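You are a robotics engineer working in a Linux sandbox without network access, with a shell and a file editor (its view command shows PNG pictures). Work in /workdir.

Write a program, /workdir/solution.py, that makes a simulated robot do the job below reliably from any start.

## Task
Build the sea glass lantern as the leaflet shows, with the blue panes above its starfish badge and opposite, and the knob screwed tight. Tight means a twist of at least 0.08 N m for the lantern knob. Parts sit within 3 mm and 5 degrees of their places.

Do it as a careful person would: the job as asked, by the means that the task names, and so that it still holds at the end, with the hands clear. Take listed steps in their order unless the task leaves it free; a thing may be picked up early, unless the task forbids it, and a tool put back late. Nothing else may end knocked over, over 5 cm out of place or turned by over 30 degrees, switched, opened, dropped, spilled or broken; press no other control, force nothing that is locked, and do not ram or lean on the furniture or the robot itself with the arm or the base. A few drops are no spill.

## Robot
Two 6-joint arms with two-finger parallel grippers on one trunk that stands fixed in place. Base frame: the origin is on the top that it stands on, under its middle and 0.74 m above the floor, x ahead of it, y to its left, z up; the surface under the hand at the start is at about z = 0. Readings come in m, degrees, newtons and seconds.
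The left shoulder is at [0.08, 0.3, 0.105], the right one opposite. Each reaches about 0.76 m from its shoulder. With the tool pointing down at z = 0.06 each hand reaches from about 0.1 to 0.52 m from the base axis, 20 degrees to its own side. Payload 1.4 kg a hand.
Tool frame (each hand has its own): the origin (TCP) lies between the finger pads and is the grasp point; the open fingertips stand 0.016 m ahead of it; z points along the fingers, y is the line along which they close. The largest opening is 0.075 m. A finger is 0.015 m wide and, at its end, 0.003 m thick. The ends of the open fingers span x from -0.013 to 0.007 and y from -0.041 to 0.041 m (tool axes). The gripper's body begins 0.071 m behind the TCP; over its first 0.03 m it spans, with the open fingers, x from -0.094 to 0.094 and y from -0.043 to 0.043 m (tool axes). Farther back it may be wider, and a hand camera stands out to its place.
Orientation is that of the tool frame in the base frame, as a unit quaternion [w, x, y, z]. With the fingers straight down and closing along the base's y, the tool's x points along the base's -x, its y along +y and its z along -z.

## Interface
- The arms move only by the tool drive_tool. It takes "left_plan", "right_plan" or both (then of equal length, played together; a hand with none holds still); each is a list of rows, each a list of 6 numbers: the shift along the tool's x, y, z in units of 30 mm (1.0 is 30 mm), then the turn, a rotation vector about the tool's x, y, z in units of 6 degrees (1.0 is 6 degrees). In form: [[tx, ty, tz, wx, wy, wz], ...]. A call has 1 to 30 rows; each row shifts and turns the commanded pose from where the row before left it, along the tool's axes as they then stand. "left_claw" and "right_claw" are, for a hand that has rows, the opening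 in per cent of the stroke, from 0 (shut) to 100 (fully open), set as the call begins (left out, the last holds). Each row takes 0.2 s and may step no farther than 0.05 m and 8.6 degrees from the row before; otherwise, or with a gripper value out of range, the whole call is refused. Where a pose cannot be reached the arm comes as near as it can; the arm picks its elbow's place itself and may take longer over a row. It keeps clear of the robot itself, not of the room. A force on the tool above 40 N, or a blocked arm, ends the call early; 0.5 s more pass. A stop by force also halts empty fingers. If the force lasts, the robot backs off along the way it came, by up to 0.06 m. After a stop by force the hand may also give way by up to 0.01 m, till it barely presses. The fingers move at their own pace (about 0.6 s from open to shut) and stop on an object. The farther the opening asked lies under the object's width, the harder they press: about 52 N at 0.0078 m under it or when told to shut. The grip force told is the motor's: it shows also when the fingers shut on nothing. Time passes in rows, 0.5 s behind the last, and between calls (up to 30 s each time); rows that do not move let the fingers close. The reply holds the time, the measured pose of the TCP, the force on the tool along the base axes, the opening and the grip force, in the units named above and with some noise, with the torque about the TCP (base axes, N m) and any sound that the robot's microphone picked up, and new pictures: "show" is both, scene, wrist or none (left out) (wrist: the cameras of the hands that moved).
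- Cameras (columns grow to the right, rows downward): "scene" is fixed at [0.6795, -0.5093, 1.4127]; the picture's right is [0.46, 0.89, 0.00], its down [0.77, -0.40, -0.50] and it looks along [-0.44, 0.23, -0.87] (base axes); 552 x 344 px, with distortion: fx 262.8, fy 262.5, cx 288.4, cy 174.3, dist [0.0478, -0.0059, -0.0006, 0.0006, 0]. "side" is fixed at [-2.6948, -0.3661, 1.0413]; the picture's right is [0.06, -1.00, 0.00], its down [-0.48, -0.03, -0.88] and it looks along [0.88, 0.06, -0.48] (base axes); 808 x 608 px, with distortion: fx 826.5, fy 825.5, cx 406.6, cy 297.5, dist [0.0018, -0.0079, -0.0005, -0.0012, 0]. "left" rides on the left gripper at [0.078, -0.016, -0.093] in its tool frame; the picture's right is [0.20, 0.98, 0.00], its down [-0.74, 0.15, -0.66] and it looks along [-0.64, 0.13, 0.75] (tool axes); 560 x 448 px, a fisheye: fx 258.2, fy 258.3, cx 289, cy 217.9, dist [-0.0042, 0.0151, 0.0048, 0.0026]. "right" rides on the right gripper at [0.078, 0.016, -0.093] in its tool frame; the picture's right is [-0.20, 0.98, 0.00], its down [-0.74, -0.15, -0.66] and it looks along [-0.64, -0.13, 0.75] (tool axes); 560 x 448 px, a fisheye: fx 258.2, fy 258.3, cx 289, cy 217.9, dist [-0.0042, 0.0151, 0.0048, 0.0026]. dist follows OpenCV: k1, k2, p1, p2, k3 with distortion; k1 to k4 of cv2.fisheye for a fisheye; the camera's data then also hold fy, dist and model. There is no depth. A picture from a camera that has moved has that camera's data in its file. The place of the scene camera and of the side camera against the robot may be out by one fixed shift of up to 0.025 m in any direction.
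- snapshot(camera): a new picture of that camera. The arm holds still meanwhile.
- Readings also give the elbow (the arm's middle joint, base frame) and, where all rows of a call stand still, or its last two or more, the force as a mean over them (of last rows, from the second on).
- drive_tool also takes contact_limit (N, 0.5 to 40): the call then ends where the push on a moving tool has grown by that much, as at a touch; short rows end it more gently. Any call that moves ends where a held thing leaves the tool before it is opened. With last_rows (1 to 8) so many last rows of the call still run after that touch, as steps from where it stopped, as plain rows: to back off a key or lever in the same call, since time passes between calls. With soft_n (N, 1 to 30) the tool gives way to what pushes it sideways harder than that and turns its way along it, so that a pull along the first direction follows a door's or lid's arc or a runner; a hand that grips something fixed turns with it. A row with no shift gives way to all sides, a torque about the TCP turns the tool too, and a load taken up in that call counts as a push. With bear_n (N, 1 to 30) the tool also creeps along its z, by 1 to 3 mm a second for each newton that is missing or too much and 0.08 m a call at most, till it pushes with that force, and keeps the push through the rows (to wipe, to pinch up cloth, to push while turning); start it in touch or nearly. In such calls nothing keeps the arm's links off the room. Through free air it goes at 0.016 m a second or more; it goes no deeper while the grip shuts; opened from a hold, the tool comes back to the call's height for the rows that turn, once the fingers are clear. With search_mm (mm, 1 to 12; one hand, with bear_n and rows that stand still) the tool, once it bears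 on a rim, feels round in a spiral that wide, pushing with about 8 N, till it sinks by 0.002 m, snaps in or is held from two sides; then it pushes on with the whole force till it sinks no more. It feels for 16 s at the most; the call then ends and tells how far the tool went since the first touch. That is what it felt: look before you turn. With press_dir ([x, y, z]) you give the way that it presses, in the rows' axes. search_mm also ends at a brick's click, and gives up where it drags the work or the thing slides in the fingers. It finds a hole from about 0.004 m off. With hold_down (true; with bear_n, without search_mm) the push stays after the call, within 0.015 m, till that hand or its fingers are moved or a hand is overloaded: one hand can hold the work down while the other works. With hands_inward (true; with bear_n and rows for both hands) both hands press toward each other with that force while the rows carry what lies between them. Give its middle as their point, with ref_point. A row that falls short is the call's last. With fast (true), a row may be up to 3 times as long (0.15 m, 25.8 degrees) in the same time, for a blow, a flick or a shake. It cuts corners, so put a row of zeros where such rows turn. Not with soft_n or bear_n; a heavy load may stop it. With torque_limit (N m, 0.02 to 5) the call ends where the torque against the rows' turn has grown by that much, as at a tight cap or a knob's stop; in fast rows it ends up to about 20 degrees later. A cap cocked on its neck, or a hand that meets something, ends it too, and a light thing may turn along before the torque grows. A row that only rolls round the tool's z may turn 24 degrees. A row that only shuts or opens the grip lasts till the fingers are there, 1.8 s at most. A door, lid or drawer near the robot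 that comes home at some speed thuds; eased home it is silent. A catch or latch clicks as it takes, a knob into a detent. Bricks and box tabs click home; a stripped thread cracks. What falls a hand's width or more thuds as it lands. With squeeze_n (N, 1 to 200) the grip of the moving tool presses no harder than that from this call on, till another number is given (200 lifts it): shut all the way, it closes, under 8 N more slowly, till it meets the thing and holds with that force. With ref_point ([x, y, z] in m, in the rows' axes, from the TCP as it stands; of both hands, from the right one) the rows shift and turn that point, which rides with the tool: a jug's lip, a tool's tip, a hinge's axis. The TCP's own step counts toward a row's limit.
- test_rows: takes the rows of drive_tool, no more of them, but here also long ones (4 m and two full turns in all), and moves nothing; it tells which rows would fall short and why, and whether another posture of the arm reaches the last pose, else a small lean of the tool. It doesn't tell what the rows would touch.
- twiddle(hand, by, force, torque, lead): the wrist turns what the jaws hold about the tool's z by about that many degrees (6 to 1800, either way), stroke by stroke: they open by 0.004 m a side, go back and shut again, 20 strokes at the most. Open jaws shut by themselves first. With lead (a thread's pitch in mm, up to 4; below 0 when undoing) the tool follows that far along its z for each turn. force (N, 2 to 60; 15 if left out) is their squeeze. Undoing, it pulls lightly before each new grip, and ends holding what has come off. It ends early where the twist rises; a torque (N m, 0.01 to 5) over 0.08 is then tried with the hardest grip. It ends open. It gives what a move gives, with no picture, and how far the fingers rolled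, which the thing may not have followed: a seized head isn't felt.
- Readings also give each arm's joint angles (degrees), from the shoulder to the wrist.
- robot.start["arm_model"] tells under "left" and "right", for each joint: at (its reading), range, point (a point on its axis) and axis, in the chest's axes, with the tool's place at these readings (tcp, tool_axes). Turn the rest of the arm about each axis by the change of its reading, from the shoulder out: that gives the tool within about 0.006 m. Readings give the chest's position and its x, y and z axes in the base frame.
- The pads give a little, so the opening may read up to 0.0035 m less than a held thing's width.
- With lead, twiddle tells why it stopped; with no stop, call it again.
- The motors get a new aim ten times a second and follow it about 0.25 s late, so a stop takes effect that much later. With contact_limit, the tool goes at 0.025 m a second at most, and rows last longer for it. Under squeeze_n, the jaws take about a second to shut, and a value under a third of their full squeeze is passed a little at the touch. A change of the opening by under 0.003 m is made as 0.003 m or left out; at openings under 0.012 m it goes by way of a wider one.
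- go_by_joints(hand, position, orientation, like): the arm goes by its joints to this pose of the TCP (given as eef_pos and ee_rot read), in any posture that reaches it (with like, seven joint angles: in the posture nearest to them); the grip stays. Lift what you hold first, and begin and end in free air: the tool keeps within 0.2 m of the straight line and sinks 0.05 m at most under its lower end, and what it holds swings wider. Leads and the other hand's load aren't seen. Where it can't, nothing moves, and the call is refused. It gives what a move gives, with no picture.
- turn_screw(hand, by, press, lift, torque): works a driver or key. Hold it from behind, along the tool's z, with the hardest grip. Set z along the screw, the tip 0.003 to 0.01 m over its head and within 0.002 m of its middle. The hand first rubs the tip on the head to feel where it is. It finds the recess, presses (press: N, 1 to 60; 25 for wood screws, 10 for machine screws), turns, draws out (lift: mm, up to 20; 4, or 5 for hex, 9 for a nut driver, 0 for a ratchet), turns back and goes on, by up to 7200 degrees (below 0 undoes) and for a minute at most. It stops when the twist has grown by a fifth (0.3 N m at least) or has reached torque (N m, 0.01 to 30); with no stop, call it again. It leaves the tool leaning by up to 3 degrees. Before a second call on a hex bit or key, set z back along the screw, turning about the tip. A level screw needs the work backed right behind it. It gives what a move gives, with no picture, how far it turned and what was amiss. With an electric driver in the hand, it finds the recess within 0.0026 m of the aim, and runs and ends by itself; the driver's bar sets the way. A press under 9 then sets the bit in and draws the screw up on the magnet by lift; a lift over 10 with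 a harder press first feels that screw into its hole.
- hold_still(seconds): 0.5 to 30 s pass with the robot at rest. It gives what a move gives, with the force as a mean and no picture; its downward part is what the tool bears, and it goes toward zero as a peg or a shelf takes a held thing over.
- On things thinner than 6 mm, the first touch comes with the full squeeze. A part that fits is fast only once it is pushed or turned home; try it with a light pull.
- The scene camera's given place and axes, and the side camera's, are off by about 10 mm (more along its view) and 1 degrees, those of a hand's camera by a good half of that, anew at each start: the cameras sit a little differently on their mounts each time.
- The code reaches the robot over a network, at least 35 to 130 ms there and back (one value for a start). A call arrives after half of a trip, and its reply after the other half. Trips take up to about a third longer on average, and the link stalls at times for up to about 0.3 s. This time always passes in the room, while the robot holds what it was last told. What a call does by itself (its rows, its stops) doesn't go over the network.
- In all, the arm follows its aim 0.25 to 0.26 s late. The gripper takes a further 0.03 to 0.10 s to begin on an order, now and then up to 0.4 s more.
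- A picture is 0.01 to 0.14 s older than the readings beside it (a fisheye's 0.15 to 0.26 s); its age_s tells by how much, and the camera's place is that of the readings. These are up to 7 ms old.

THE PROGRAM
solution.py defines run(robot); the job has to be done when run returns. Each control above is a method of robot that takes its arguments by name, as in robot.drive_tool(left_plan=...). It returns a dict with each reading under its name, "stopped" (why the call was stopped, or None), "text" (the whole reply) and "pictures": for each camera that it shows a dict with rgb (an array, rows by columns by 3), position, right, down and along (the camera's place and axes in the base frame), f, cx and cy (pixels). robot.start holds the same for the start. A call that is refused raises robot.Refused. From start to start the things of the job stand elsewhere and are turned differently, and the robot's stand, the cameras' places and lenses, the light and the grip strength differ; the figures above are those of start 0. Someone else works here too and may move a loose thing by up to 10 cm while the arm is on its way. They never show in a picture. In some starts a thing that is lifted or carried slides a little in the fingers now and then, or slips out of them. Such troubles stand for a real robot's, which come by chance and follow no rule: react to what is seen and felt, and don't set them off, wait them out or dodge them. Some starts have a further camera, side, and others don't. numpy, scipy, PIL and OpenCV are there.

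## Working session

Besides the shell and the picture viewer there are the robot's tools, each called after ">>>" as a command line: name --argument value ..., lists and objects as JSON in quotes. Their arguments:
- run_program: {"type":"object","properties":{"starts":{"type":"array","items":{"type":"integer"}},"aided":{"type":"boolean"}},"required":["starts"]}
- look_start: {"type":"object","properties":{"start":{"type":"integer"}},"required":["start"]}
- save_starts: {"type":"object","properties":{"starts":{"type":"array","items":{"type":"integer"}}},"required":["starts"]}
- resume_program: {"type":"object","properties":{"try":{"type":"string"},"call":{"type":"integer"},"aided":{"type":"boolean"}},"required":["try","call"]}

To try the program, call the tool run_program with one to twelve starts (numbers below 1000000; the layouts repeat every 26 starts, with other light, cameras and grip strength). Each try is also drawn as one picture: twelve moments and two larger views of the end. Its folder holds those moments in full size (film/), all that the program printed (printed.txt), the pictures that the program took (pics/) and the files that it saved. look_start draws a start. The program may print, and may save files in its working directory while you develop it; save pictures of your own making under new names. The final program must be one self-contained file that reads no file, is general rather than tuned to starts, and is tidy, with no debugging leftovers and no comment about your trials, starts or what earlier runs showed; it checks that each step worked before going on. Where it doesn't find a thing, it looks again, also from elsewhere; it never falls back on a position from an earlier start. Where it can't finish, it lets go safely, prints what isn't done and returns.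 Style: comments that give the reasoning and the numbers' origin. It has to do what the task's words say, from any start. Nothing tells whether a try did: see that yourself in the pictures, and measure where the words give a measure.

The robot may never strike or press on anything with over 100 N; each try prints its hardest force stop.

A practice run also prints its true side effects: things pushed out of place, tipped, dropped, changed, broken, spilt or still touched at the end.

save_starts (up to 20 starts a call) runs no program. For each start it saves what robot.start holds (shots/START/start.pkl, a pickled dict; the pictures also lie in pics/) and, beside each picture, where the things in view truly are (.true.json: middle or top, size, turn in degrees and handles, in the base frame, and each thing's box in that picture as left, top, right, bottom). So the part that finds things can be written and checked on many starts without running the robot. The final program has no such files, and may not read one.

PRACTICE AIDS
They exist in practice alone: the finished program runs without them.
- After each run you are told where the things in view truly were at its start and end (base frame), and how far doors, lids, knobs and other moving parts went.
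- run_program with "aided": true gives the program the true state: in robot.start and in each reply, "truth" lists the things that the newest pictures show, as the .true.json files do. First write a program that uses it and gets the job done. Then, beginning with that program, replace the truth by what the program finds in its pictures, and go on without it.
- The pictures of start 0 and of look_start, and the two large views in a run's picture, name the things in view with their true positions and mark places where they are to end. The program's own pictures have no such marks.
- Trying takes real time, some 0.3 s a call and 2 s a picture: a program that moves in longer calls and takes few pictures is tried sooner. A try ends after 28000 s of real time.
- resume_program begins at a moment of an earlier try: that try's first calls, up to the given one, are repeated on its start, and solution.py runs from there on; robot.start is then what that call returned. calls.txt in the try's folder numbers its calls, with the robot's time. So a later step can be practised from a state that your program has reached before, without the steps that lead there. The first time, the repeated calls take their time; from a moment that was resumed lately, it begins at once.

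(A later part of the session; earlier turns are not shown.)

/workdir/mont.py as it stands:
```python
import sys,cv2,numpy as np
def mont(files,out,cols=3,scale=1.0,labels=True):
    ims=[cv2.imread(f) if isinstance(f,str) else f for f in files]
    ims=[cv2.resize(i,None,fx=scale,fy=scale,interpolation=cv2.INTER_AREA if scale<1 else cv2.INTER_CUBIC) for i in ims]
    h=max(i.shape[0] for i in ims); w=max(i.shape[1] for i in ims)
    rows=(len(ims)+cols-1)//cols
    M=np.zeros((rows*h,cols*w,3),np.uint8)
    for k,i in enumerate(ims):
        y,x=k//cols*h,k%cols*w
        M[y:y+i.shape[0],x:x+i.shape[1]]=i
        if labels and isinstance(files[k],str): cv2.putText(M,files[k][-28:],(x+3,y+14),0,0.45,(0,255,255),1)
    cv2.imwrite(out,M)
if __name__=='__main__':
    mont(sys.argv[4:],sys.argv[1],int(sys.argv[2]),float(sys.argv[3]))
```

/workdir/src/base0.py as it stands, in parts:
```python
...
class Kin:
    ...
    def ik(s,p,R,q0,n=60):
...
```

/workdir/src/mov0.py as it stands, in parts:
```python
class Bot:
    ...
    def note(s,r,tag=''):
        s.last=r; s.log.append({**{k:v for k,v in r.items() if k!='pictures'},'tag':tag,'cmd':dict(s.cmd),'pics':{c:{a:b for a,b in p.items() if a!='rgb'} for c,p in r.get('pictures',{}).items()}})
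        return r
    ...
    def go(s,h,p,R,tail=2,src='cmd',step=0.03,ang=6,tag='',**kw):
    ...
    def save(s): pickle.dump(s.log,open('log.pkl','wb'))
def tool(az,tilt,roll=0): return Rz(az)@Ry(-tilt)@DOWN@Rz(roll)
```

>>> run_program --starts '[1]' --aided true

```text
start 1: the program ran to its end; ended at 33 s after 18 calls; force stops 0; side effects: none; picture: runs/004_start1/film.png
truly, at the start (base frame, m): lantern post middle [0.587, -0.454, 0.069], turned -45.0 degrees; lantern post middle [0.626, -0.414, 0.069], turned -45.0 degrees; lantern post middle [0.666, -0.375, 0.069], turned -45.0 degrees; lantern post middle [0.706, -0.335, 0.069], turned -45.0 degrees; blue mosaic pane middle [0.255, 0.122, 0.055], turned -44.0 degrees; green mosaic pane middle [0.138, 0.001, 0.055], turned -44.0 degrees; green mosaic pane middle [0.216, 0.081, 0.055], turned -44.0 degrees; blue mosaic pane middle [0.177, 0.041, 0.055], turned -44.0 degrees; brass candle holder middle [0.213, -0.059, 0.019], turned -44.0 degrees; battery candle middle [0.265, -0.11, 0.037], turned -44.0 degrees; lantern top frame middle [0.322, 0.002, 0.013], turned -44.0 degrees; lantern roof middle [0.576, -0.265, 0.039], turned -45.0 degrees; lantern knob middle [0.5, -0.325, 0.024], turned -1.0 degrees; lantern base middle [0.398, -0.175, 0.019], turned -45.0 degrees; lantern post board middle [0.578, -0.327, 0.012], turned -45.0 degrees; lantern pane board middle [0.249, 0.01, 0.011], turned -44.0 degrees
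truly, at the end (base frame, m): lantern post middle [0.587, -0.454, 0.069], turned -45.0 degrees; lantern post middle [0.626, -0.414, 0.069], turned -45.0 degrees; lantern post middle [0.666, -0.375, 0.069], turned -45.0 degrees; lantern post middle [0.706, -0.335, 0.069], turned -45.0 degrees; blue mosaic pane middle [0.255, 0.122, 0.055], turned -44.0 degrees; green mosaic pane middle [0.138, 0.001, 0.055], turned -44.0 degrees; green mosaic pane middle [0.216, 0.081, 0.055], turned -44.0 degrees; blue mosaic pane middle [0.177, 0.041, 0.055], turned -44.0 degrees; brass candle holder middle [0.213, -0.059, 0.019], turned -44.0 degrees; battery candle middle [0.265, -0.11, 0.037], turned -44.0 degrees; lantern top frame middle [0.322, 0.002, 0.013], turned -44.0 degrees; lantern roof middle [0.576, -0.265, 0.039], turned -45.0 degrees; lantern knob middle [0.5, -0.325, 0.024], turned -1.0 degrees; lantern pane board middle [0.249, 0.01, 0.011], turned -44.0 degrees; lantern base middle [0.398, -0.175, 0.019], turned -45.0 degrees; lantern leaflet middle [0.555, 0.06, 0.133], turned -45.0 degrees
r_force', 'right_joint angles', 'right_elbow', "right joints allow a turn about the tool's z of", 'chest position', 'chest axes', 'truth', 'pictures'])
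[{'name': 'lantern post', 'centre': [0.587, -0.454, 0.069], 'size': [0.018, 0.018, 0.122], 'yaw': -45.0, 'tilt': 0, 'foot_top_z': [0.008, 0.131]}, {'name': 'lantern post', 'centre': [0.626, -0.414, 0.069], 'size': [0.018, 0.018, 0.122], 'yaw': -45.0, 'tilt': 0, 'foot_top_z': [0.008, 0.131]}, {'name': 'lantern post', 'centre': [0.666, -0.375, 0.069], 'size': [0.018, 0.018, 0.122], 'yaw': -45.0, 'tilt': 0, 'foot_top_z': [0.008, 0.131]}, {'name': 'lantern post', 'centre': [0.706, -0.335, 0.069], 'size': [0.018, 0.018, 0.122], 'yaw': -45.0, 'tilt': 0, 'foot_top_z': [0.008, 0.131]}, {'name': 'blue mosaic pane', 'centre': [0.255, 0.122, 0.055], 'size': [0.085, 0.004, 0.094], 'yaw': -44.0, 'tilt': 0, 'foot_top_z': [0.008, 0.102]}, {'name': 'green mosaic pane', 'centre': [0.138, 0.001, 0.055], 'size': [0.085, 0.004, 0.094], 'yaw': -44.0, 'tilt': 0, 'foot_top_z': [0.008, 0.102]}, {'name': 'green mosaic pane', 'centre': [0.216, 0.081, 0.055], 'size': [0.085, 0.004, 0.094], 'yaw': -44.0, 'tilt': 0, 'foot_top_z': [0.008, 0.102]}, {'name': 'blue mosaic pane', 'centre': [0.177, 0.041, 0.055], 'size': [0.085, 0.004, 0.094], 'yaw': -44.0, 'tilt': 0, 'foot_top_z': [0.008, 0.102]}, {'name': 'brass candle holder', 'centre': [0.213, -0.059, 0.019], 'size': [0.05, 0.05, 0.022], 'yaw': -44.0, 'tilt': 0, 'foot_top_z': [0.008, 0.03]}, {'name': 'battery candle', 'centre': [0.265, -0.11, 0.037], 'size': [0.038, 0.038, 0.058], 'yaw': -44.0, 'tilt': 0, 'foot_top_z': [0.008, 0.066]}, {'name': 'lantern top frame', 'centre': [0.322, 0.002, 0.013], 'size': [0.12, 0.12, 0.01], 'yaw': -44.0, 'tilt': 0, 'foot_top_z': [0.008, 0.018]}, {'name': 'lantern roof', 'centre': [0.576, -0.265, 0.039], 'size': [0.128, 0.128, 0.061], 'yaw': -45.0, 'tilt': 0, 'foot_top_z': [0.008, 0.069]}, {'name': 'lantern knob', 'centre':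 [0.5, -0.325, 0.024], 'size': [0.028, 0.028, 0.031], 'yaw': -1.0, 'tilt': 0, 'foot_top_z': [0.008, 0.039]}, {'name': 'lantern pane board', 'centre': [0.249, 0.01, 0.011], 'size': [0.26, 0.24, 0.022], 'yaw': -44.0, 'tilt': 0, 'foot_top_z': [0.0, 0.022]}, {'name': 'lantern base', 'centre': [0.398, -0.175, 0.019], 'size': [0.15, 0.15, 0.038], 'yaw': -45.0, 'tilt': 0, 'foot_top_z': [0.0, 0.038]}, {'name': 'lantern leaflet', 'centre': [0.555, 0.06, 0.133], 'size': [0.42, 0.193, 0.265], 'yaw': -45.0, 'tilt': 0, 'foot_top_z': [0.0, 0.265]}]
```

```bash
cd /workdir; ls -R runs/004_start1; cut -c1-260 runs/004_start1/printed.txt | head -80; cat runs/004_start1/calls.txt | cut -c1-200
```

```text
runs/004_start1:
calls.txt
film
film.png
log.pkl
pics
printed.txt
solution.py

runs/004_start1/film:
00_0s.png
01_6s.png
02_6s.png
03_11s.png
04_11s.png
05_17s.png
06_17s.png
07_24s.png
08_24s.png
09_31s.png
10_31s.png
11_33s.png

runs/004_start1/pics:
000_left.json
000_left.png
000_right.json
000_right.png
000_scene.json
000_scene.png
000_side.json
000_side.png
008_right.json
008_right.png
010_right.json
010_right.png
011_right.json
011_right.png
012_right.json
012_right.png
013_right.json
013_right.png
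015_right.json
015_right.png
016_right.json
016_right.png
017_right.json
017_right.png
019_right.json
019_right.png
020_right.json
020_right.png
023_right.json
023_right.png
['Refused', 'start']
still right err mm [0.  0.2 0. ] deg [0. 0. 0.] F [0.5, 0.8, 0.4] q [ 0.3 24.9 72.8 81.9 89.5  0.8] None
still right err mm [0.  0.2 0. ] deg [0. 0. 0.] F [-0.1, -0.5, 0.1] q [ 0.3 24.9 72.8 81.9 89.5  0.8] None
still right err mm [0.  0.2 0. ] deg [0. 0. 0.] F [0.1, 0.1, 0.0] q [ 0.3 24.9 72.8 81.9 89.5  0.8] None
time: 3.8
left_eef_pos: [0.3085, 0.296, 0.1342]
left_ee_rot: [0.003, -0.004, 1.0, -0.005]
left_ft_force: [-0.2, -1.0, 0.3]
left_mean force: [0.01, -0.02, 0.14]
left_torque: [0.01, 0.02, 0.01]
left_grip_width: 0.075
left_gripper_force: 0.1
left_joint angles: [0.4, 4.1, 0.0, 98.2, 77.3, 89.4, 0.9]
left_elbow: [0.0989, 0.2998, 0.368]
right_eef_pos: [0.3996, -0.2961, 0.1307]
right_ee_rot: [0.003, 0.005, 1.0, 0.004]
right_ft_force: [0.1, 0.1, 0.0]
right_mean force: [0.03, 0.14, -0.38]
right_torque: [-0.01, -0.03, -0.01]
right_grip_width: 0.075
right_gripper_force: 0.1
right_joint angles: [0.3, 24.9, 0.0, 72.8, 81.9, 89.5, 0.8]
right_elbow: [0.1909, -0.2992, 0.3451]
right joints allow a turn about the tool's z of: [120.0, -120.0]
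chest position: [-0.0, -0.0, 0.1049]
chest axes: [[1.0, 0.0, 0.0], [0.0, 1.0, 0.0], [0.0, 0.0, 1.0]]
up right err mm [-1.1 -1.5 -0.2] deg [-0.   0.7 -0.6] F [3.4, -0.6, 2.3] q [ 2.9 -4.7 92.6 67.9 87.3 -6. ] None
still right err mm [-1.  -1.5 -0.2] deg [-0.   0.7 -0.6] F [3.1, -1.1, 2.6] q [ 2.9 -4.7 92.6 67.9 87.3 -6. ] None
still right err mm [-1.  -1.4 -0.3] deg [-0.   0.7 -0.6] F [3.1, 0.0, 2.5] q [ 2.9 -4.7 92.6 67.9 87.3 -6. ] None
 right err mm [-1.8 -2.  -2.1] deg [ 0.   0.5 -0.9] F [2.1, 0.6, 2.8] q [ 21.9 -24.1 108.8  36.5  79.3  -6.1] None
 right err mm [-1.4 -3.5 -3. ] deg [ 0.   0.8 -0.9] F [-2.5, -1.5, -2.1] q [ 23.7 -11.1 101.7  25.8  76.   -6.2] None
 right err mm [ 1.4 -1.6  1.1] deg [ 0.4 -0.4 -0.8] F [-3.6, 0.2, -3.0] q [ 10.3  -6.2  96.9  26.8  63.9 -12.9] None
 right err mm [-2.1  0.  -0.2] deg [-0.5  0.1  0.7] F [0.6, -0.1, 1.9] q [10.2 -2.2 99.5 15.2 66.2 -9.7] None
 right err mm [-2.  -0.1 -1.4] deg [-0.3  0.2  0.5] F [2.7, 1.7, 2.1] q [ 25.8  -3.9 101.6  13.9  71.5  -7.3] None
 right err mm [1.2 2.6 3.7] deg [ 0.4 -0.7  0.5] F [2.7, 1.2, 3.1] q [ 38.4  -9.7 104.3  15.1  78.6  -4.3] None
 right err mm [0.7 2.6 0.1] deg [ 0.4 -0.4  0.7] F [-4.1, -1.5, -3.7] q [26.4  3.6 79.9 71.  87.9 -3.9] None
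 right err mm [-0.3  1.5  1. ] deg [ 0.5 -0.1  0.5] F [-3.7, -0.5, -1.7] q [17.7 24.7 68.4 86.6 89.6 -2.8] None
 right err mm [-2.1  0.8 -0.1] deg [0.4 0.7 0.8] F [-1.0, -0.3, 0.5] q [-3.3 22.6 62.2 66.  92.6  5.2] None
 right err mm [-3.3  1.6 -0.4] deg [0.2 0.6 0.8] F [-6.0, 0.8, -2.8] q [-5.5 24.1 61.8 50.6 99.5  9.8] None
 right err mm [ 3.2 -1.9  0.4] deg [-0.2 -0.4 -0.5] F [2.9, 1.0, 2.9] q [ 21.2 -12.   94.   72.8  86.8  -7.6] None
 right err mm [ 0.4 -0.1 -0.1] deg [0.2 0.2 0.7] F [-1.5, -3.6, -2.2] q [55.1  6.6 84.3 73.9 89.7 -0.5] None
time: 33.4
left_eef_pos: [0.3085, 0.2961, 0.1342]
left_ee_rot: [0.003, -0.004, 1.0, -0.005]
left_ft_force: [-0.5, -0.6, -0.4]
left_mean force: [-0.05, 0.11, -0.17]
left_torque: [0.03, 0.01, 0.01]
left_grip_width: 0.075
left_gripper_force: 0.1
left_joint angles: [0.3, 4.1, 0.0, 98.2, 77.4, 89.4, 0.9]
left_elbow: [0.0989, 0.2998, 0.368]
right_eef_pos: [0.2404, -0.0401, 0.1799]
right_ee_rot: [0.115, -0.463, 0.877, 0.063]
right_ft_force: [-1.5, -3.6, -2.2]
right_mean force: [-2.02, -2.34, -2.39]
right_torque: [0.02, 0.01, 0.05]
right_grip_width: 0.075
right_gripper_force: 0.2
right_joint angles: [55.1, 6.6, 0.0, 84.3, 73.9, 89.7, -0.5]
right_elbow: [0.0888, -0.2589, 0.3671]
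right joints allow a turn about the tool's z of: [120.0, -120.0]
chest position: [-0.0, -0.0, 0.1049]
chest axes: [[1.0, 0.0, 0.0], [0.0, 1.0, 0.0], [0.0, 0.0, 1.0]]
dict_keys(['stopped', 'text', 'time', 'left_eef_pos', 'left_ee_rot', 'left_ft_force', 'left_mean force', 'left_torque', 'left_grip_width', 'left_gripper_force', 'left_joint angles', 'left_elbow', 'right_eef_pos', 'right_ee_rot', 'right_ft_force', 'right_mean f
[{'name': 'lantern post', 'centre': [0.587, -0.454, 0.069], 'size': [0.018, 0.018, 0.122], 'yaw': -45.0, 'tilt': 0, 'foot_top_z': [0.008, 0.131]}, {'name': 'lantern post', 'centre': [0.626, -0.414, 0.069], 'size': [0.018, 0.018, 0.122], 'yaw': -45.0, 'tilt': 0
1 1.2 s drive_tool
2 2.6 s drive_tool
3 3.8 s drive_tool
4 5.8 s drive_tool
5 7.1 s drive_tool
6 8.3 s drive_tool
7 10.9 s drive_tool
8 12.4 s drive_tool
9 14.1 s drive_tool
10 15.4 s drive_tool
11 17.2 s drive_tool
12 18.8 s drive_tool
13 21.6 s drive_tool
14 23.6 s drive_tool
15 26.2 s drive_tool
16 28.0 s drive_tool
17 31.2 s drive_tool
18 33.4 s drive_tool
```

```bash
cd /workdir; python3 - <<'E'
from mont import *
P='runs/004_start1/pics/'
mont([cv2.rotate(cv2.imread(P+f'{i:03d}_right.png'),cv2.ROTATE_180) for i in (8,10,11,12,13,15)],'v/a.png',3,1.15)
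mont([P+f'{i:03d}_right.png' for i in (16,17,19,20,23)],'v/b.png',3,1.15)
E
```

```text
(no output)
```

View /workdir/v/a.png

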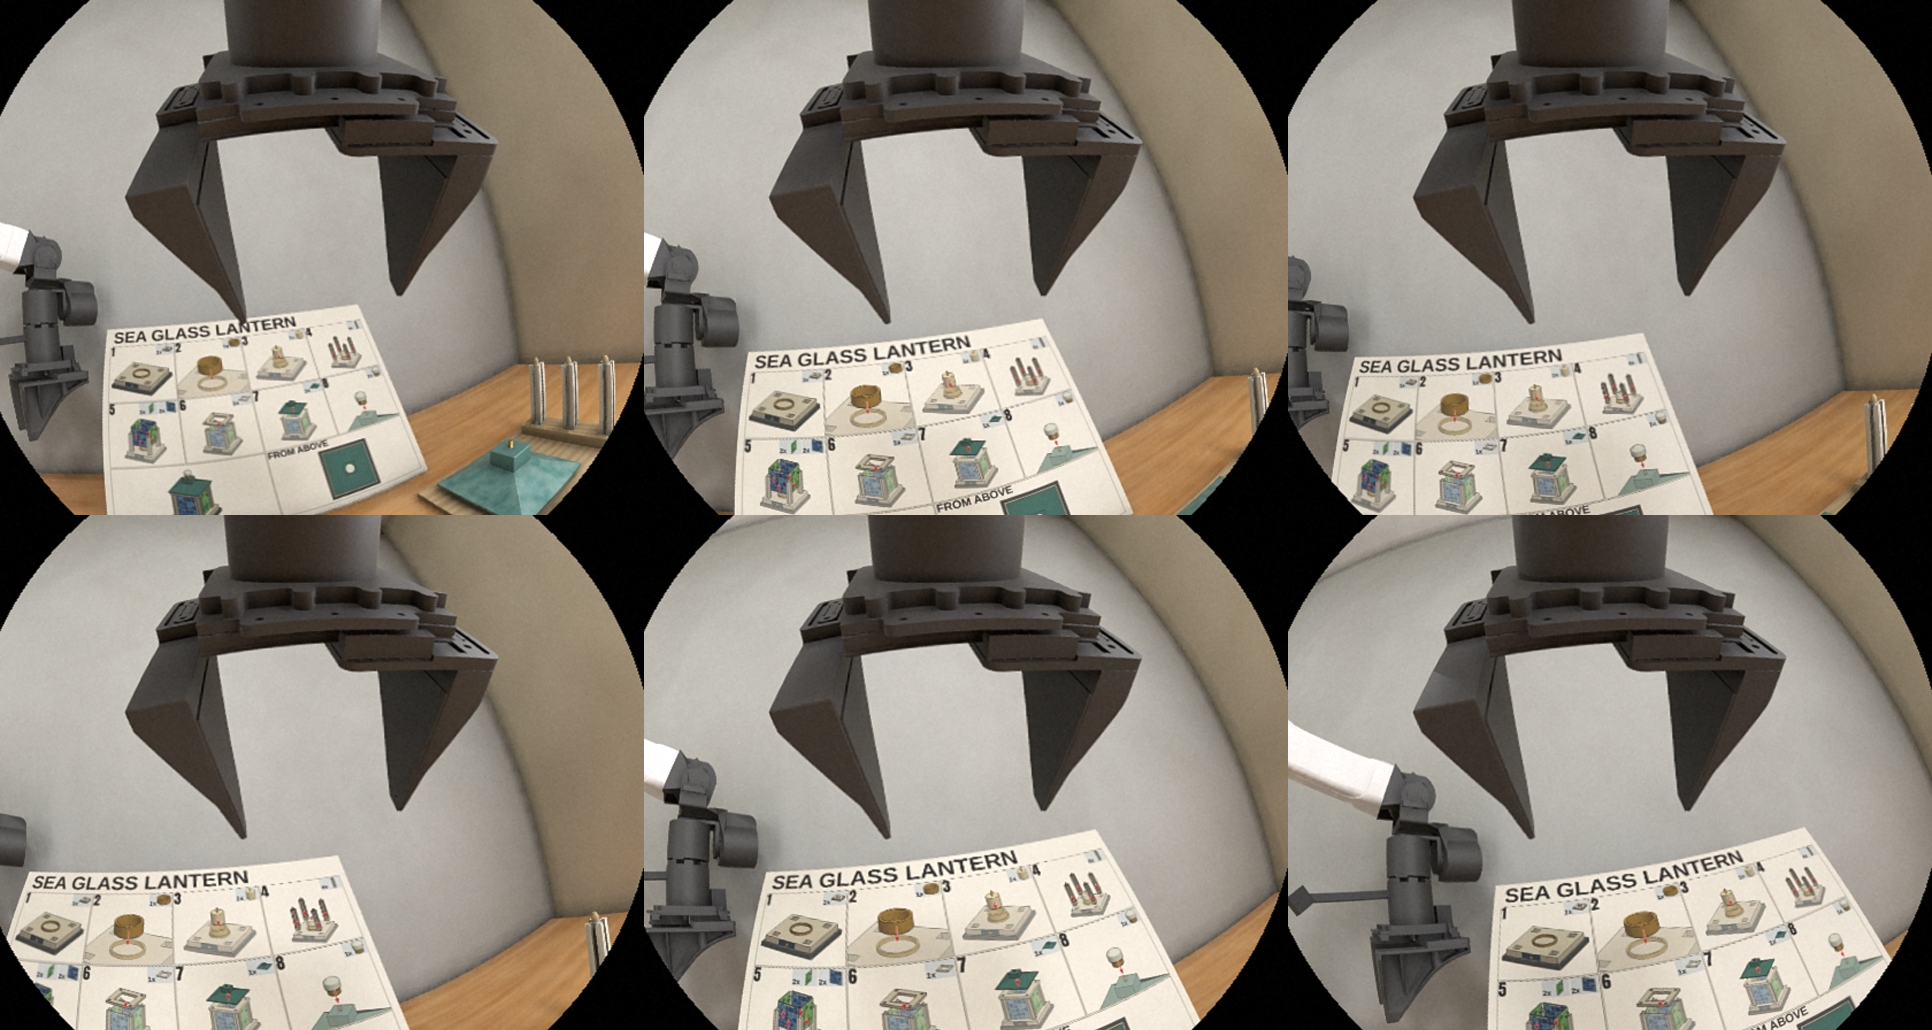

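View /workdir/v/b.png

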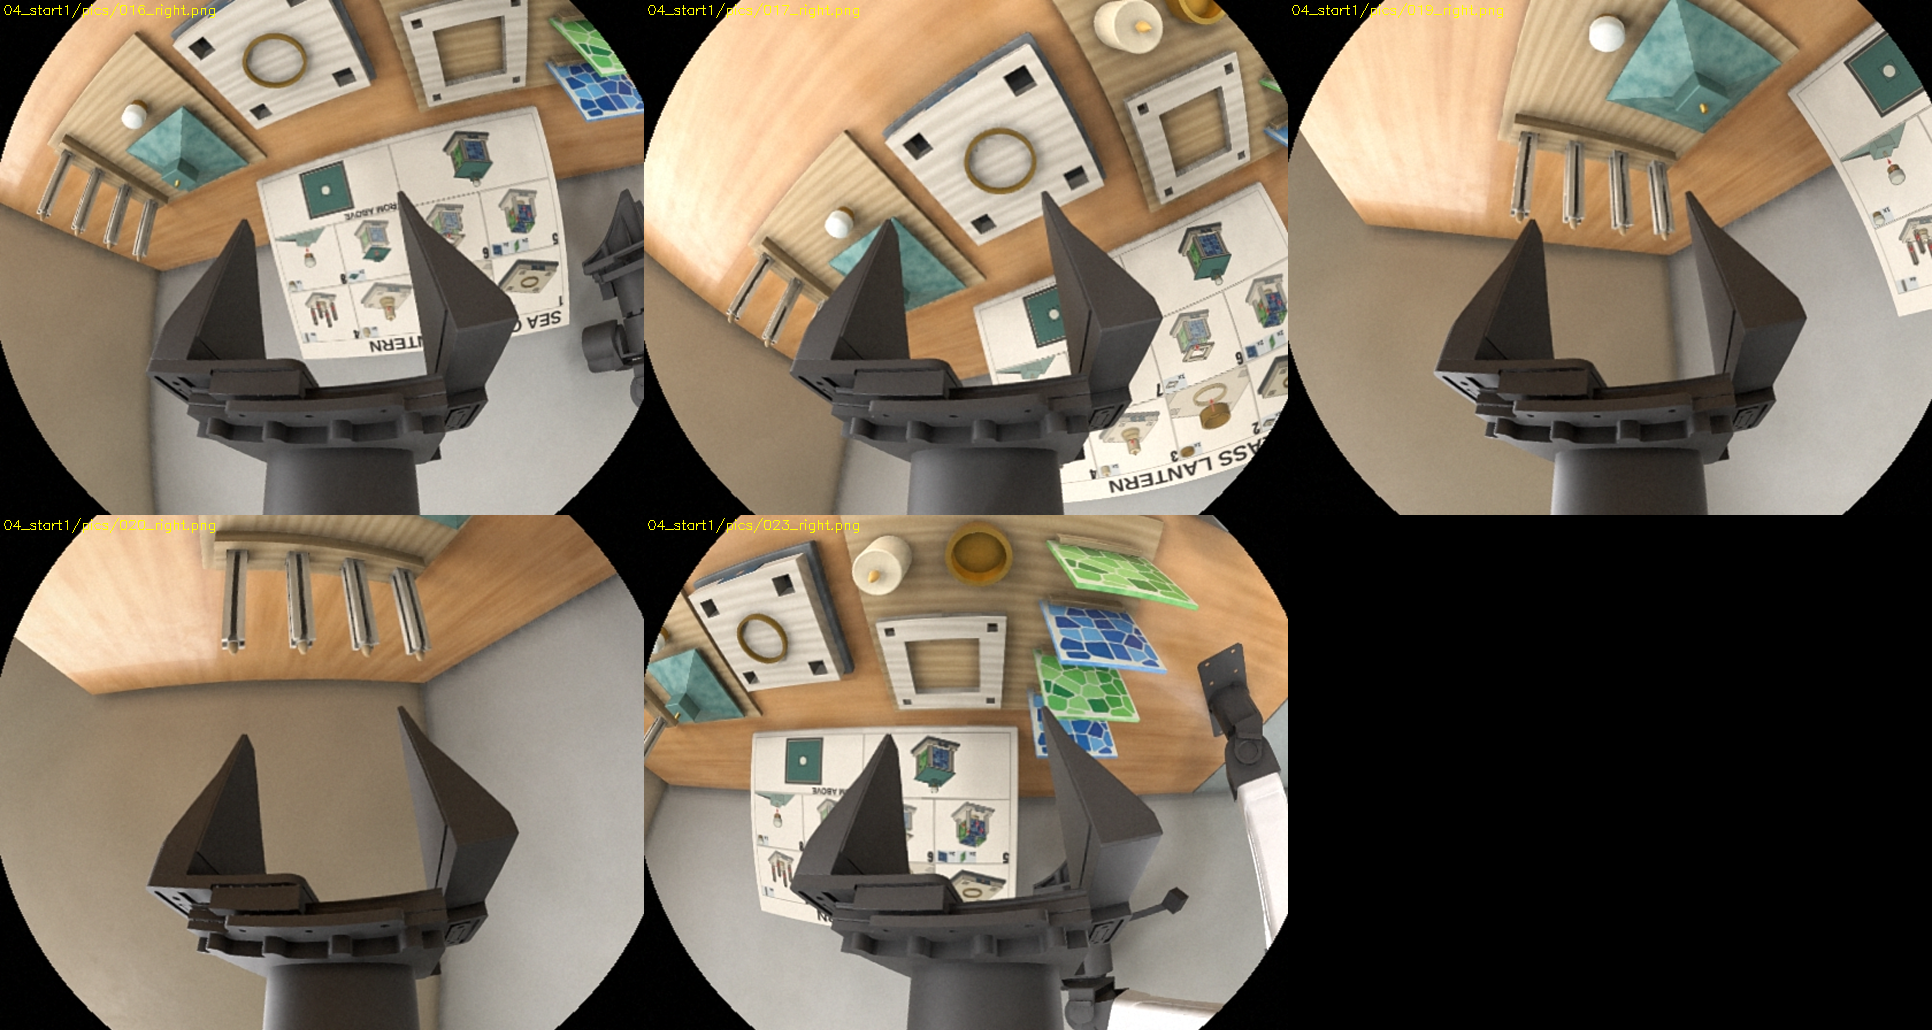

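```bash
cd /workdir; python3 - <<'E'
from mont import *
P='runs/004_start1/pics/'
a=cv2.rotate(cv2.imread(P+'013_right.png'),cv2.ROTATE_180)[270:448,90:470]
b=cv2.rotate(cv2.imread(P+'010_right.png'),cv2.ROTATE_180)[270:448,80:460]
mont([a,b],'v/a.png',1,4)
a=cv2.imread(P+'020_right.png')[0:140,170:400]
b=cv2.imread(P+'019_right.png')[80:220,150:380]
c=cv2.imread(P+'019_right.png')[0:140,230:460]
d=cv2.imread(P+'023_right.png')[0:140,150:380]
mont([a,b,c,d],'v/b.png',2,4)
E
```

```text
(no output)
```

View /workdir/v/a.png

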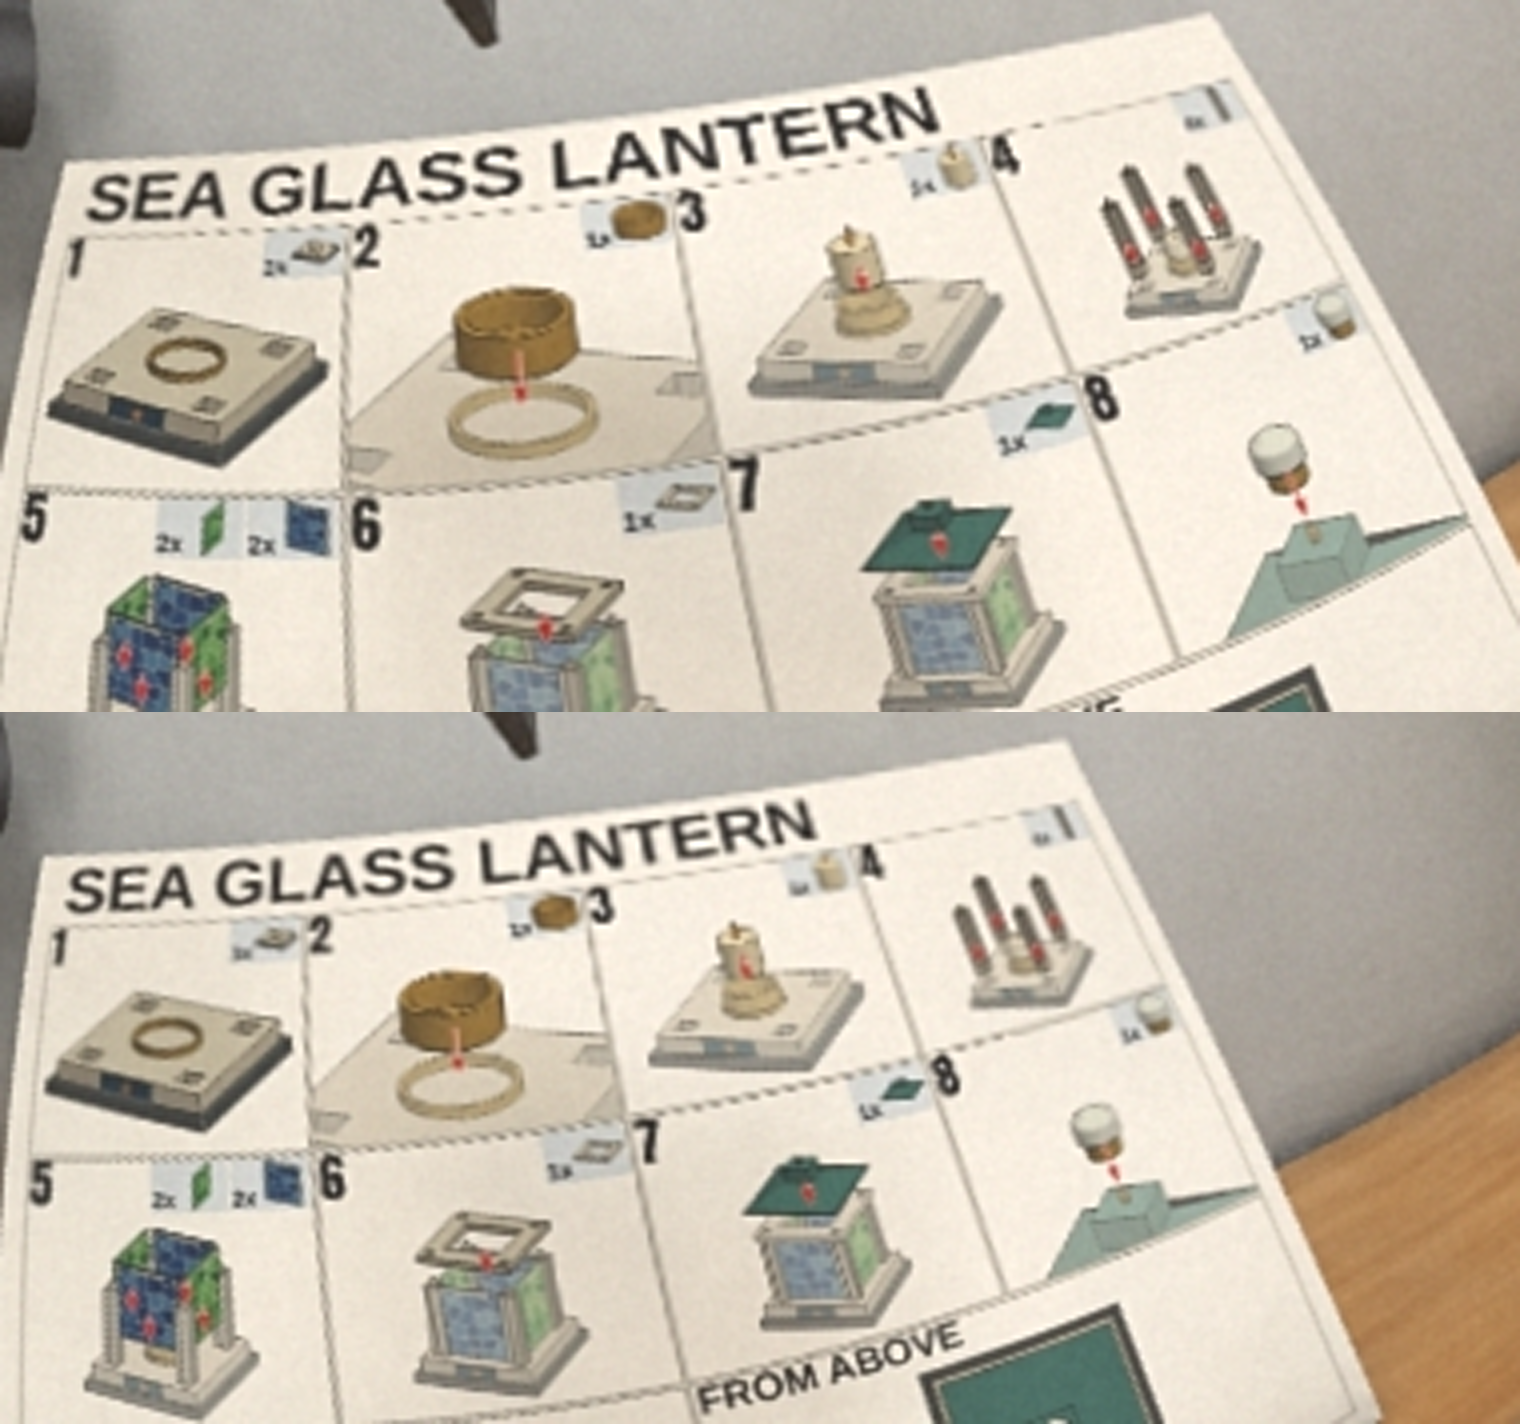

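View /workdir/v/b.png

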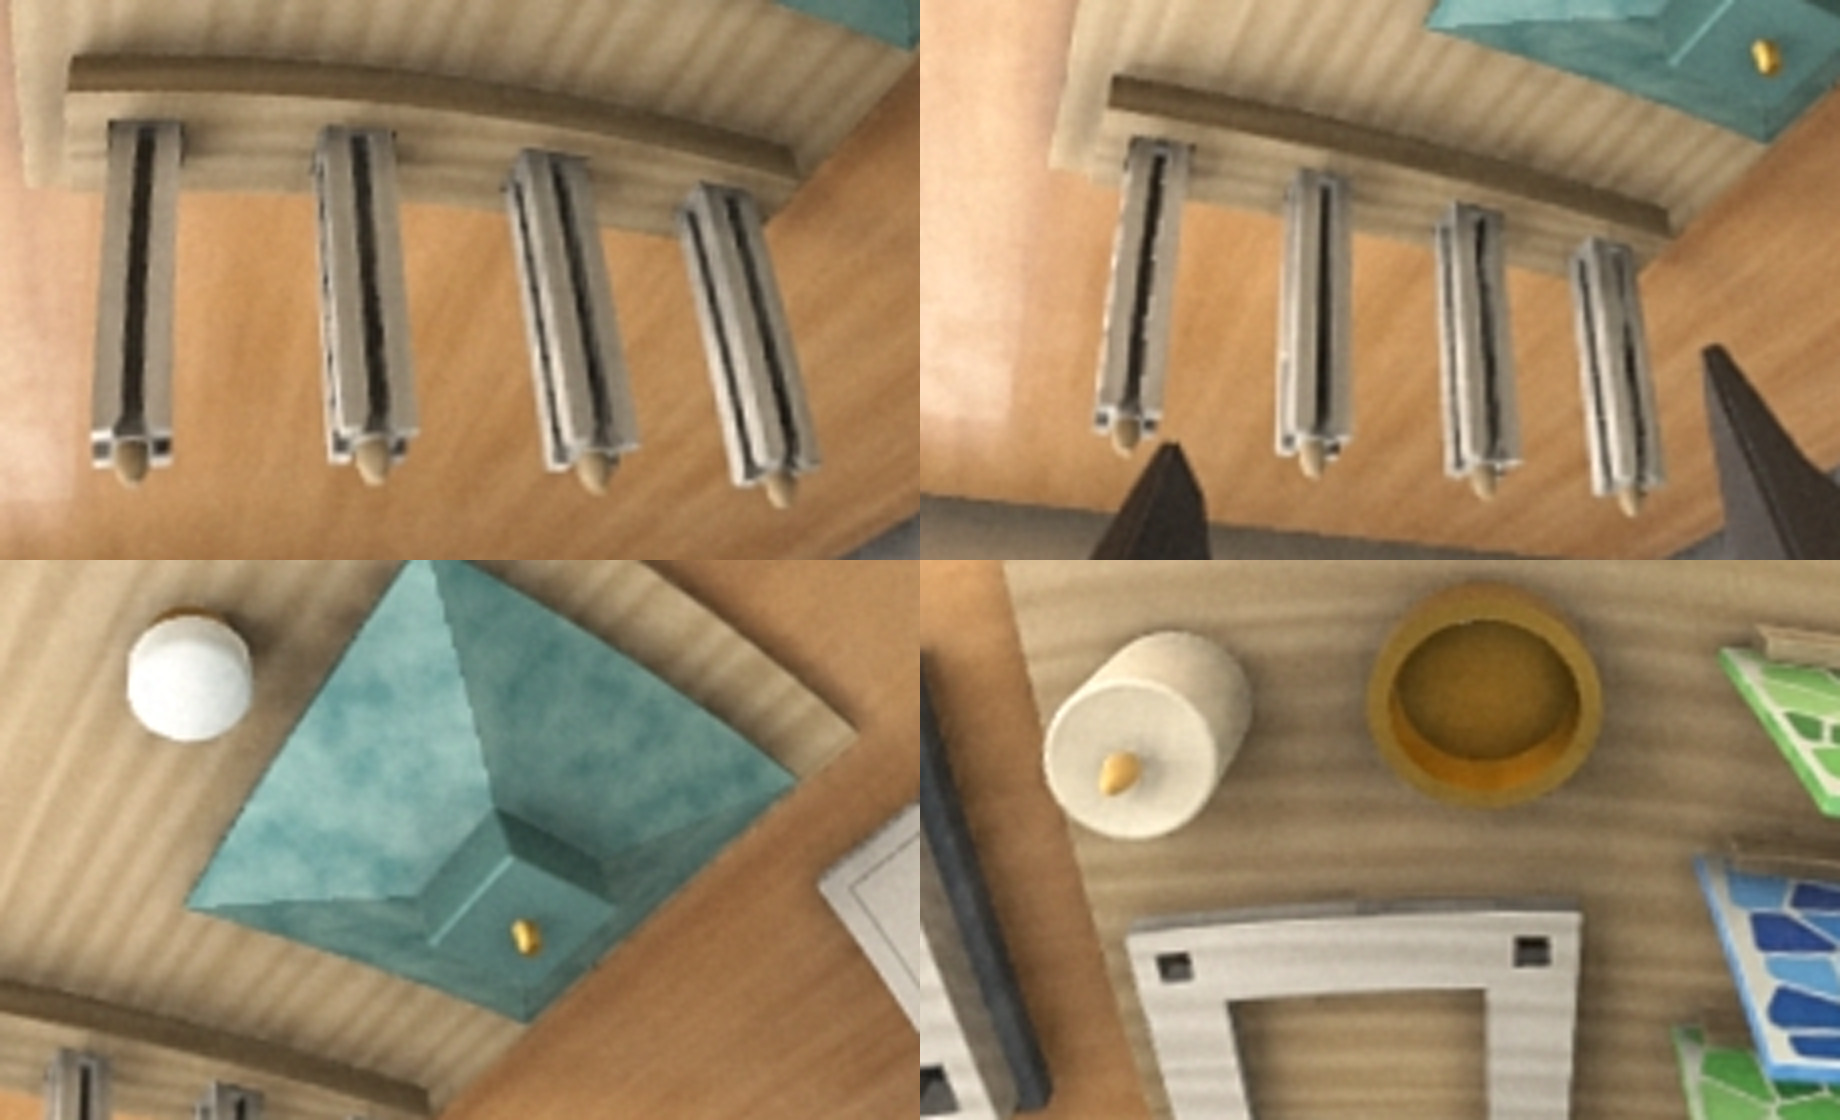

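```bash
cd /workdir; cat > src/e2.py <<'E'
def uv(u,v,z): return np.array([(u+v)/2**.5,(v-u)/2**.5,z])
def sample(b,h,n,seed,box,tilts,daz):
    rng=np.random.default_rng(seed);k=b.kin[h];out=[]
    sh=np.array([0.06,0.3 if h=='left' else -0.3])
    while len(out)<n:
        p=uv(*[rng.uniform(*x) for x in box])
        az=np.degrees(np.arctan2(p[1]-sh[1],p[0]-sh[0]))
        R=tool(az+rng.uniform(-daz,daz),rng.uniform(*tilts),rng.uniform(-35,35))
        q,e=k.ik(p,R,k.at)
        if e>1e-4 or (q<k.rng[:,0]+4).any() or (q>k.rng[:,1]-4).any(): continue
        c=p+R@[0.085,0,-0.09]
        if c[2]<0.18 or np.hypot(*c[:2])<0.14: continue
        d=R.T@(np.array([0.398,-0.175,0.03])-c);d/=np.linalg.norm(d)
        if d@[-0.64,0,0.75]<np.cos(np.radians(42)) or d[0]<-0.55: continue
        out.append((p,R,q))
    cur=b.q(h);res=[]
    while out:
        i=int(np.argmin([np.abs(o[2]-cur).sum() for o in out]));res.append(out.pop(i));cur=res[-1][2]
    return res
def run(robot):
    b=Bot(robot)
    h='right'
    b.go(h,[0.36,-0.28,0.2],tool(10,25),tag='up')
    b.go(h,[0.36,-0.2,0.3],tool(35,75),tag='wall')
    for c in (100,80,60,40,20,0,100):
        b.go(h,*b.cmd[h],tail=5,right_claw=c,show='wrist',tag='claw%d'%c)
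    b.go(h,[0.36,-0.28,0.2],tool(10,25),tag='up')
    for p,R,q in sample(b,h,40,1,[(0.25,0.55),(0.02,0.26),(0.14,0.25)],(0,45),55):
        b.go(h,p,R,tail=3,show='wrist',tag='cal')
    b.go(h,[0.36,-0.28,0.2],tool(10,25),tag='up')
    b.go(h,[0.3,-0.45,0.2],tool(-30,25),tag='up')
    h='left'
    b.go(h,[0.28,0.28,0.22],tool(-5,25),tag='up')
    b.go(h,[0.2,0.15,0.22],tool(-45,25),tag='up')
    for p,R,q in sample(b,h,16,2,[(0.2,0.42),(0.1,0.24),(0.15,0.25)],(15,55),30):
        b.go(h,p,R,tail=3,show='wrist',tag='cal')
    b.go(h,[0.27,0.0,0.24],tool(-55,45),tag='obs')
    for p,R in (([0.38,-0.17,0.14],tool(35,0)),([0.38,-0.17,0.14],tool(-55,0)),([0.38,-0.17,0.14],tool(35,35)),([0.38,-0.17,0.14],tool(80,0))):
        b.go('right',[0.36,-0.2,0.15],R)
        b.go('right',p,R,show='wrist',tag='side')
        b.note(robot.snapshot(camera='left'),'obs')
    b.save()
E
cat src/base0.py src/mov0.py src/e2.py > solution.py
```

```text
(no output)
```

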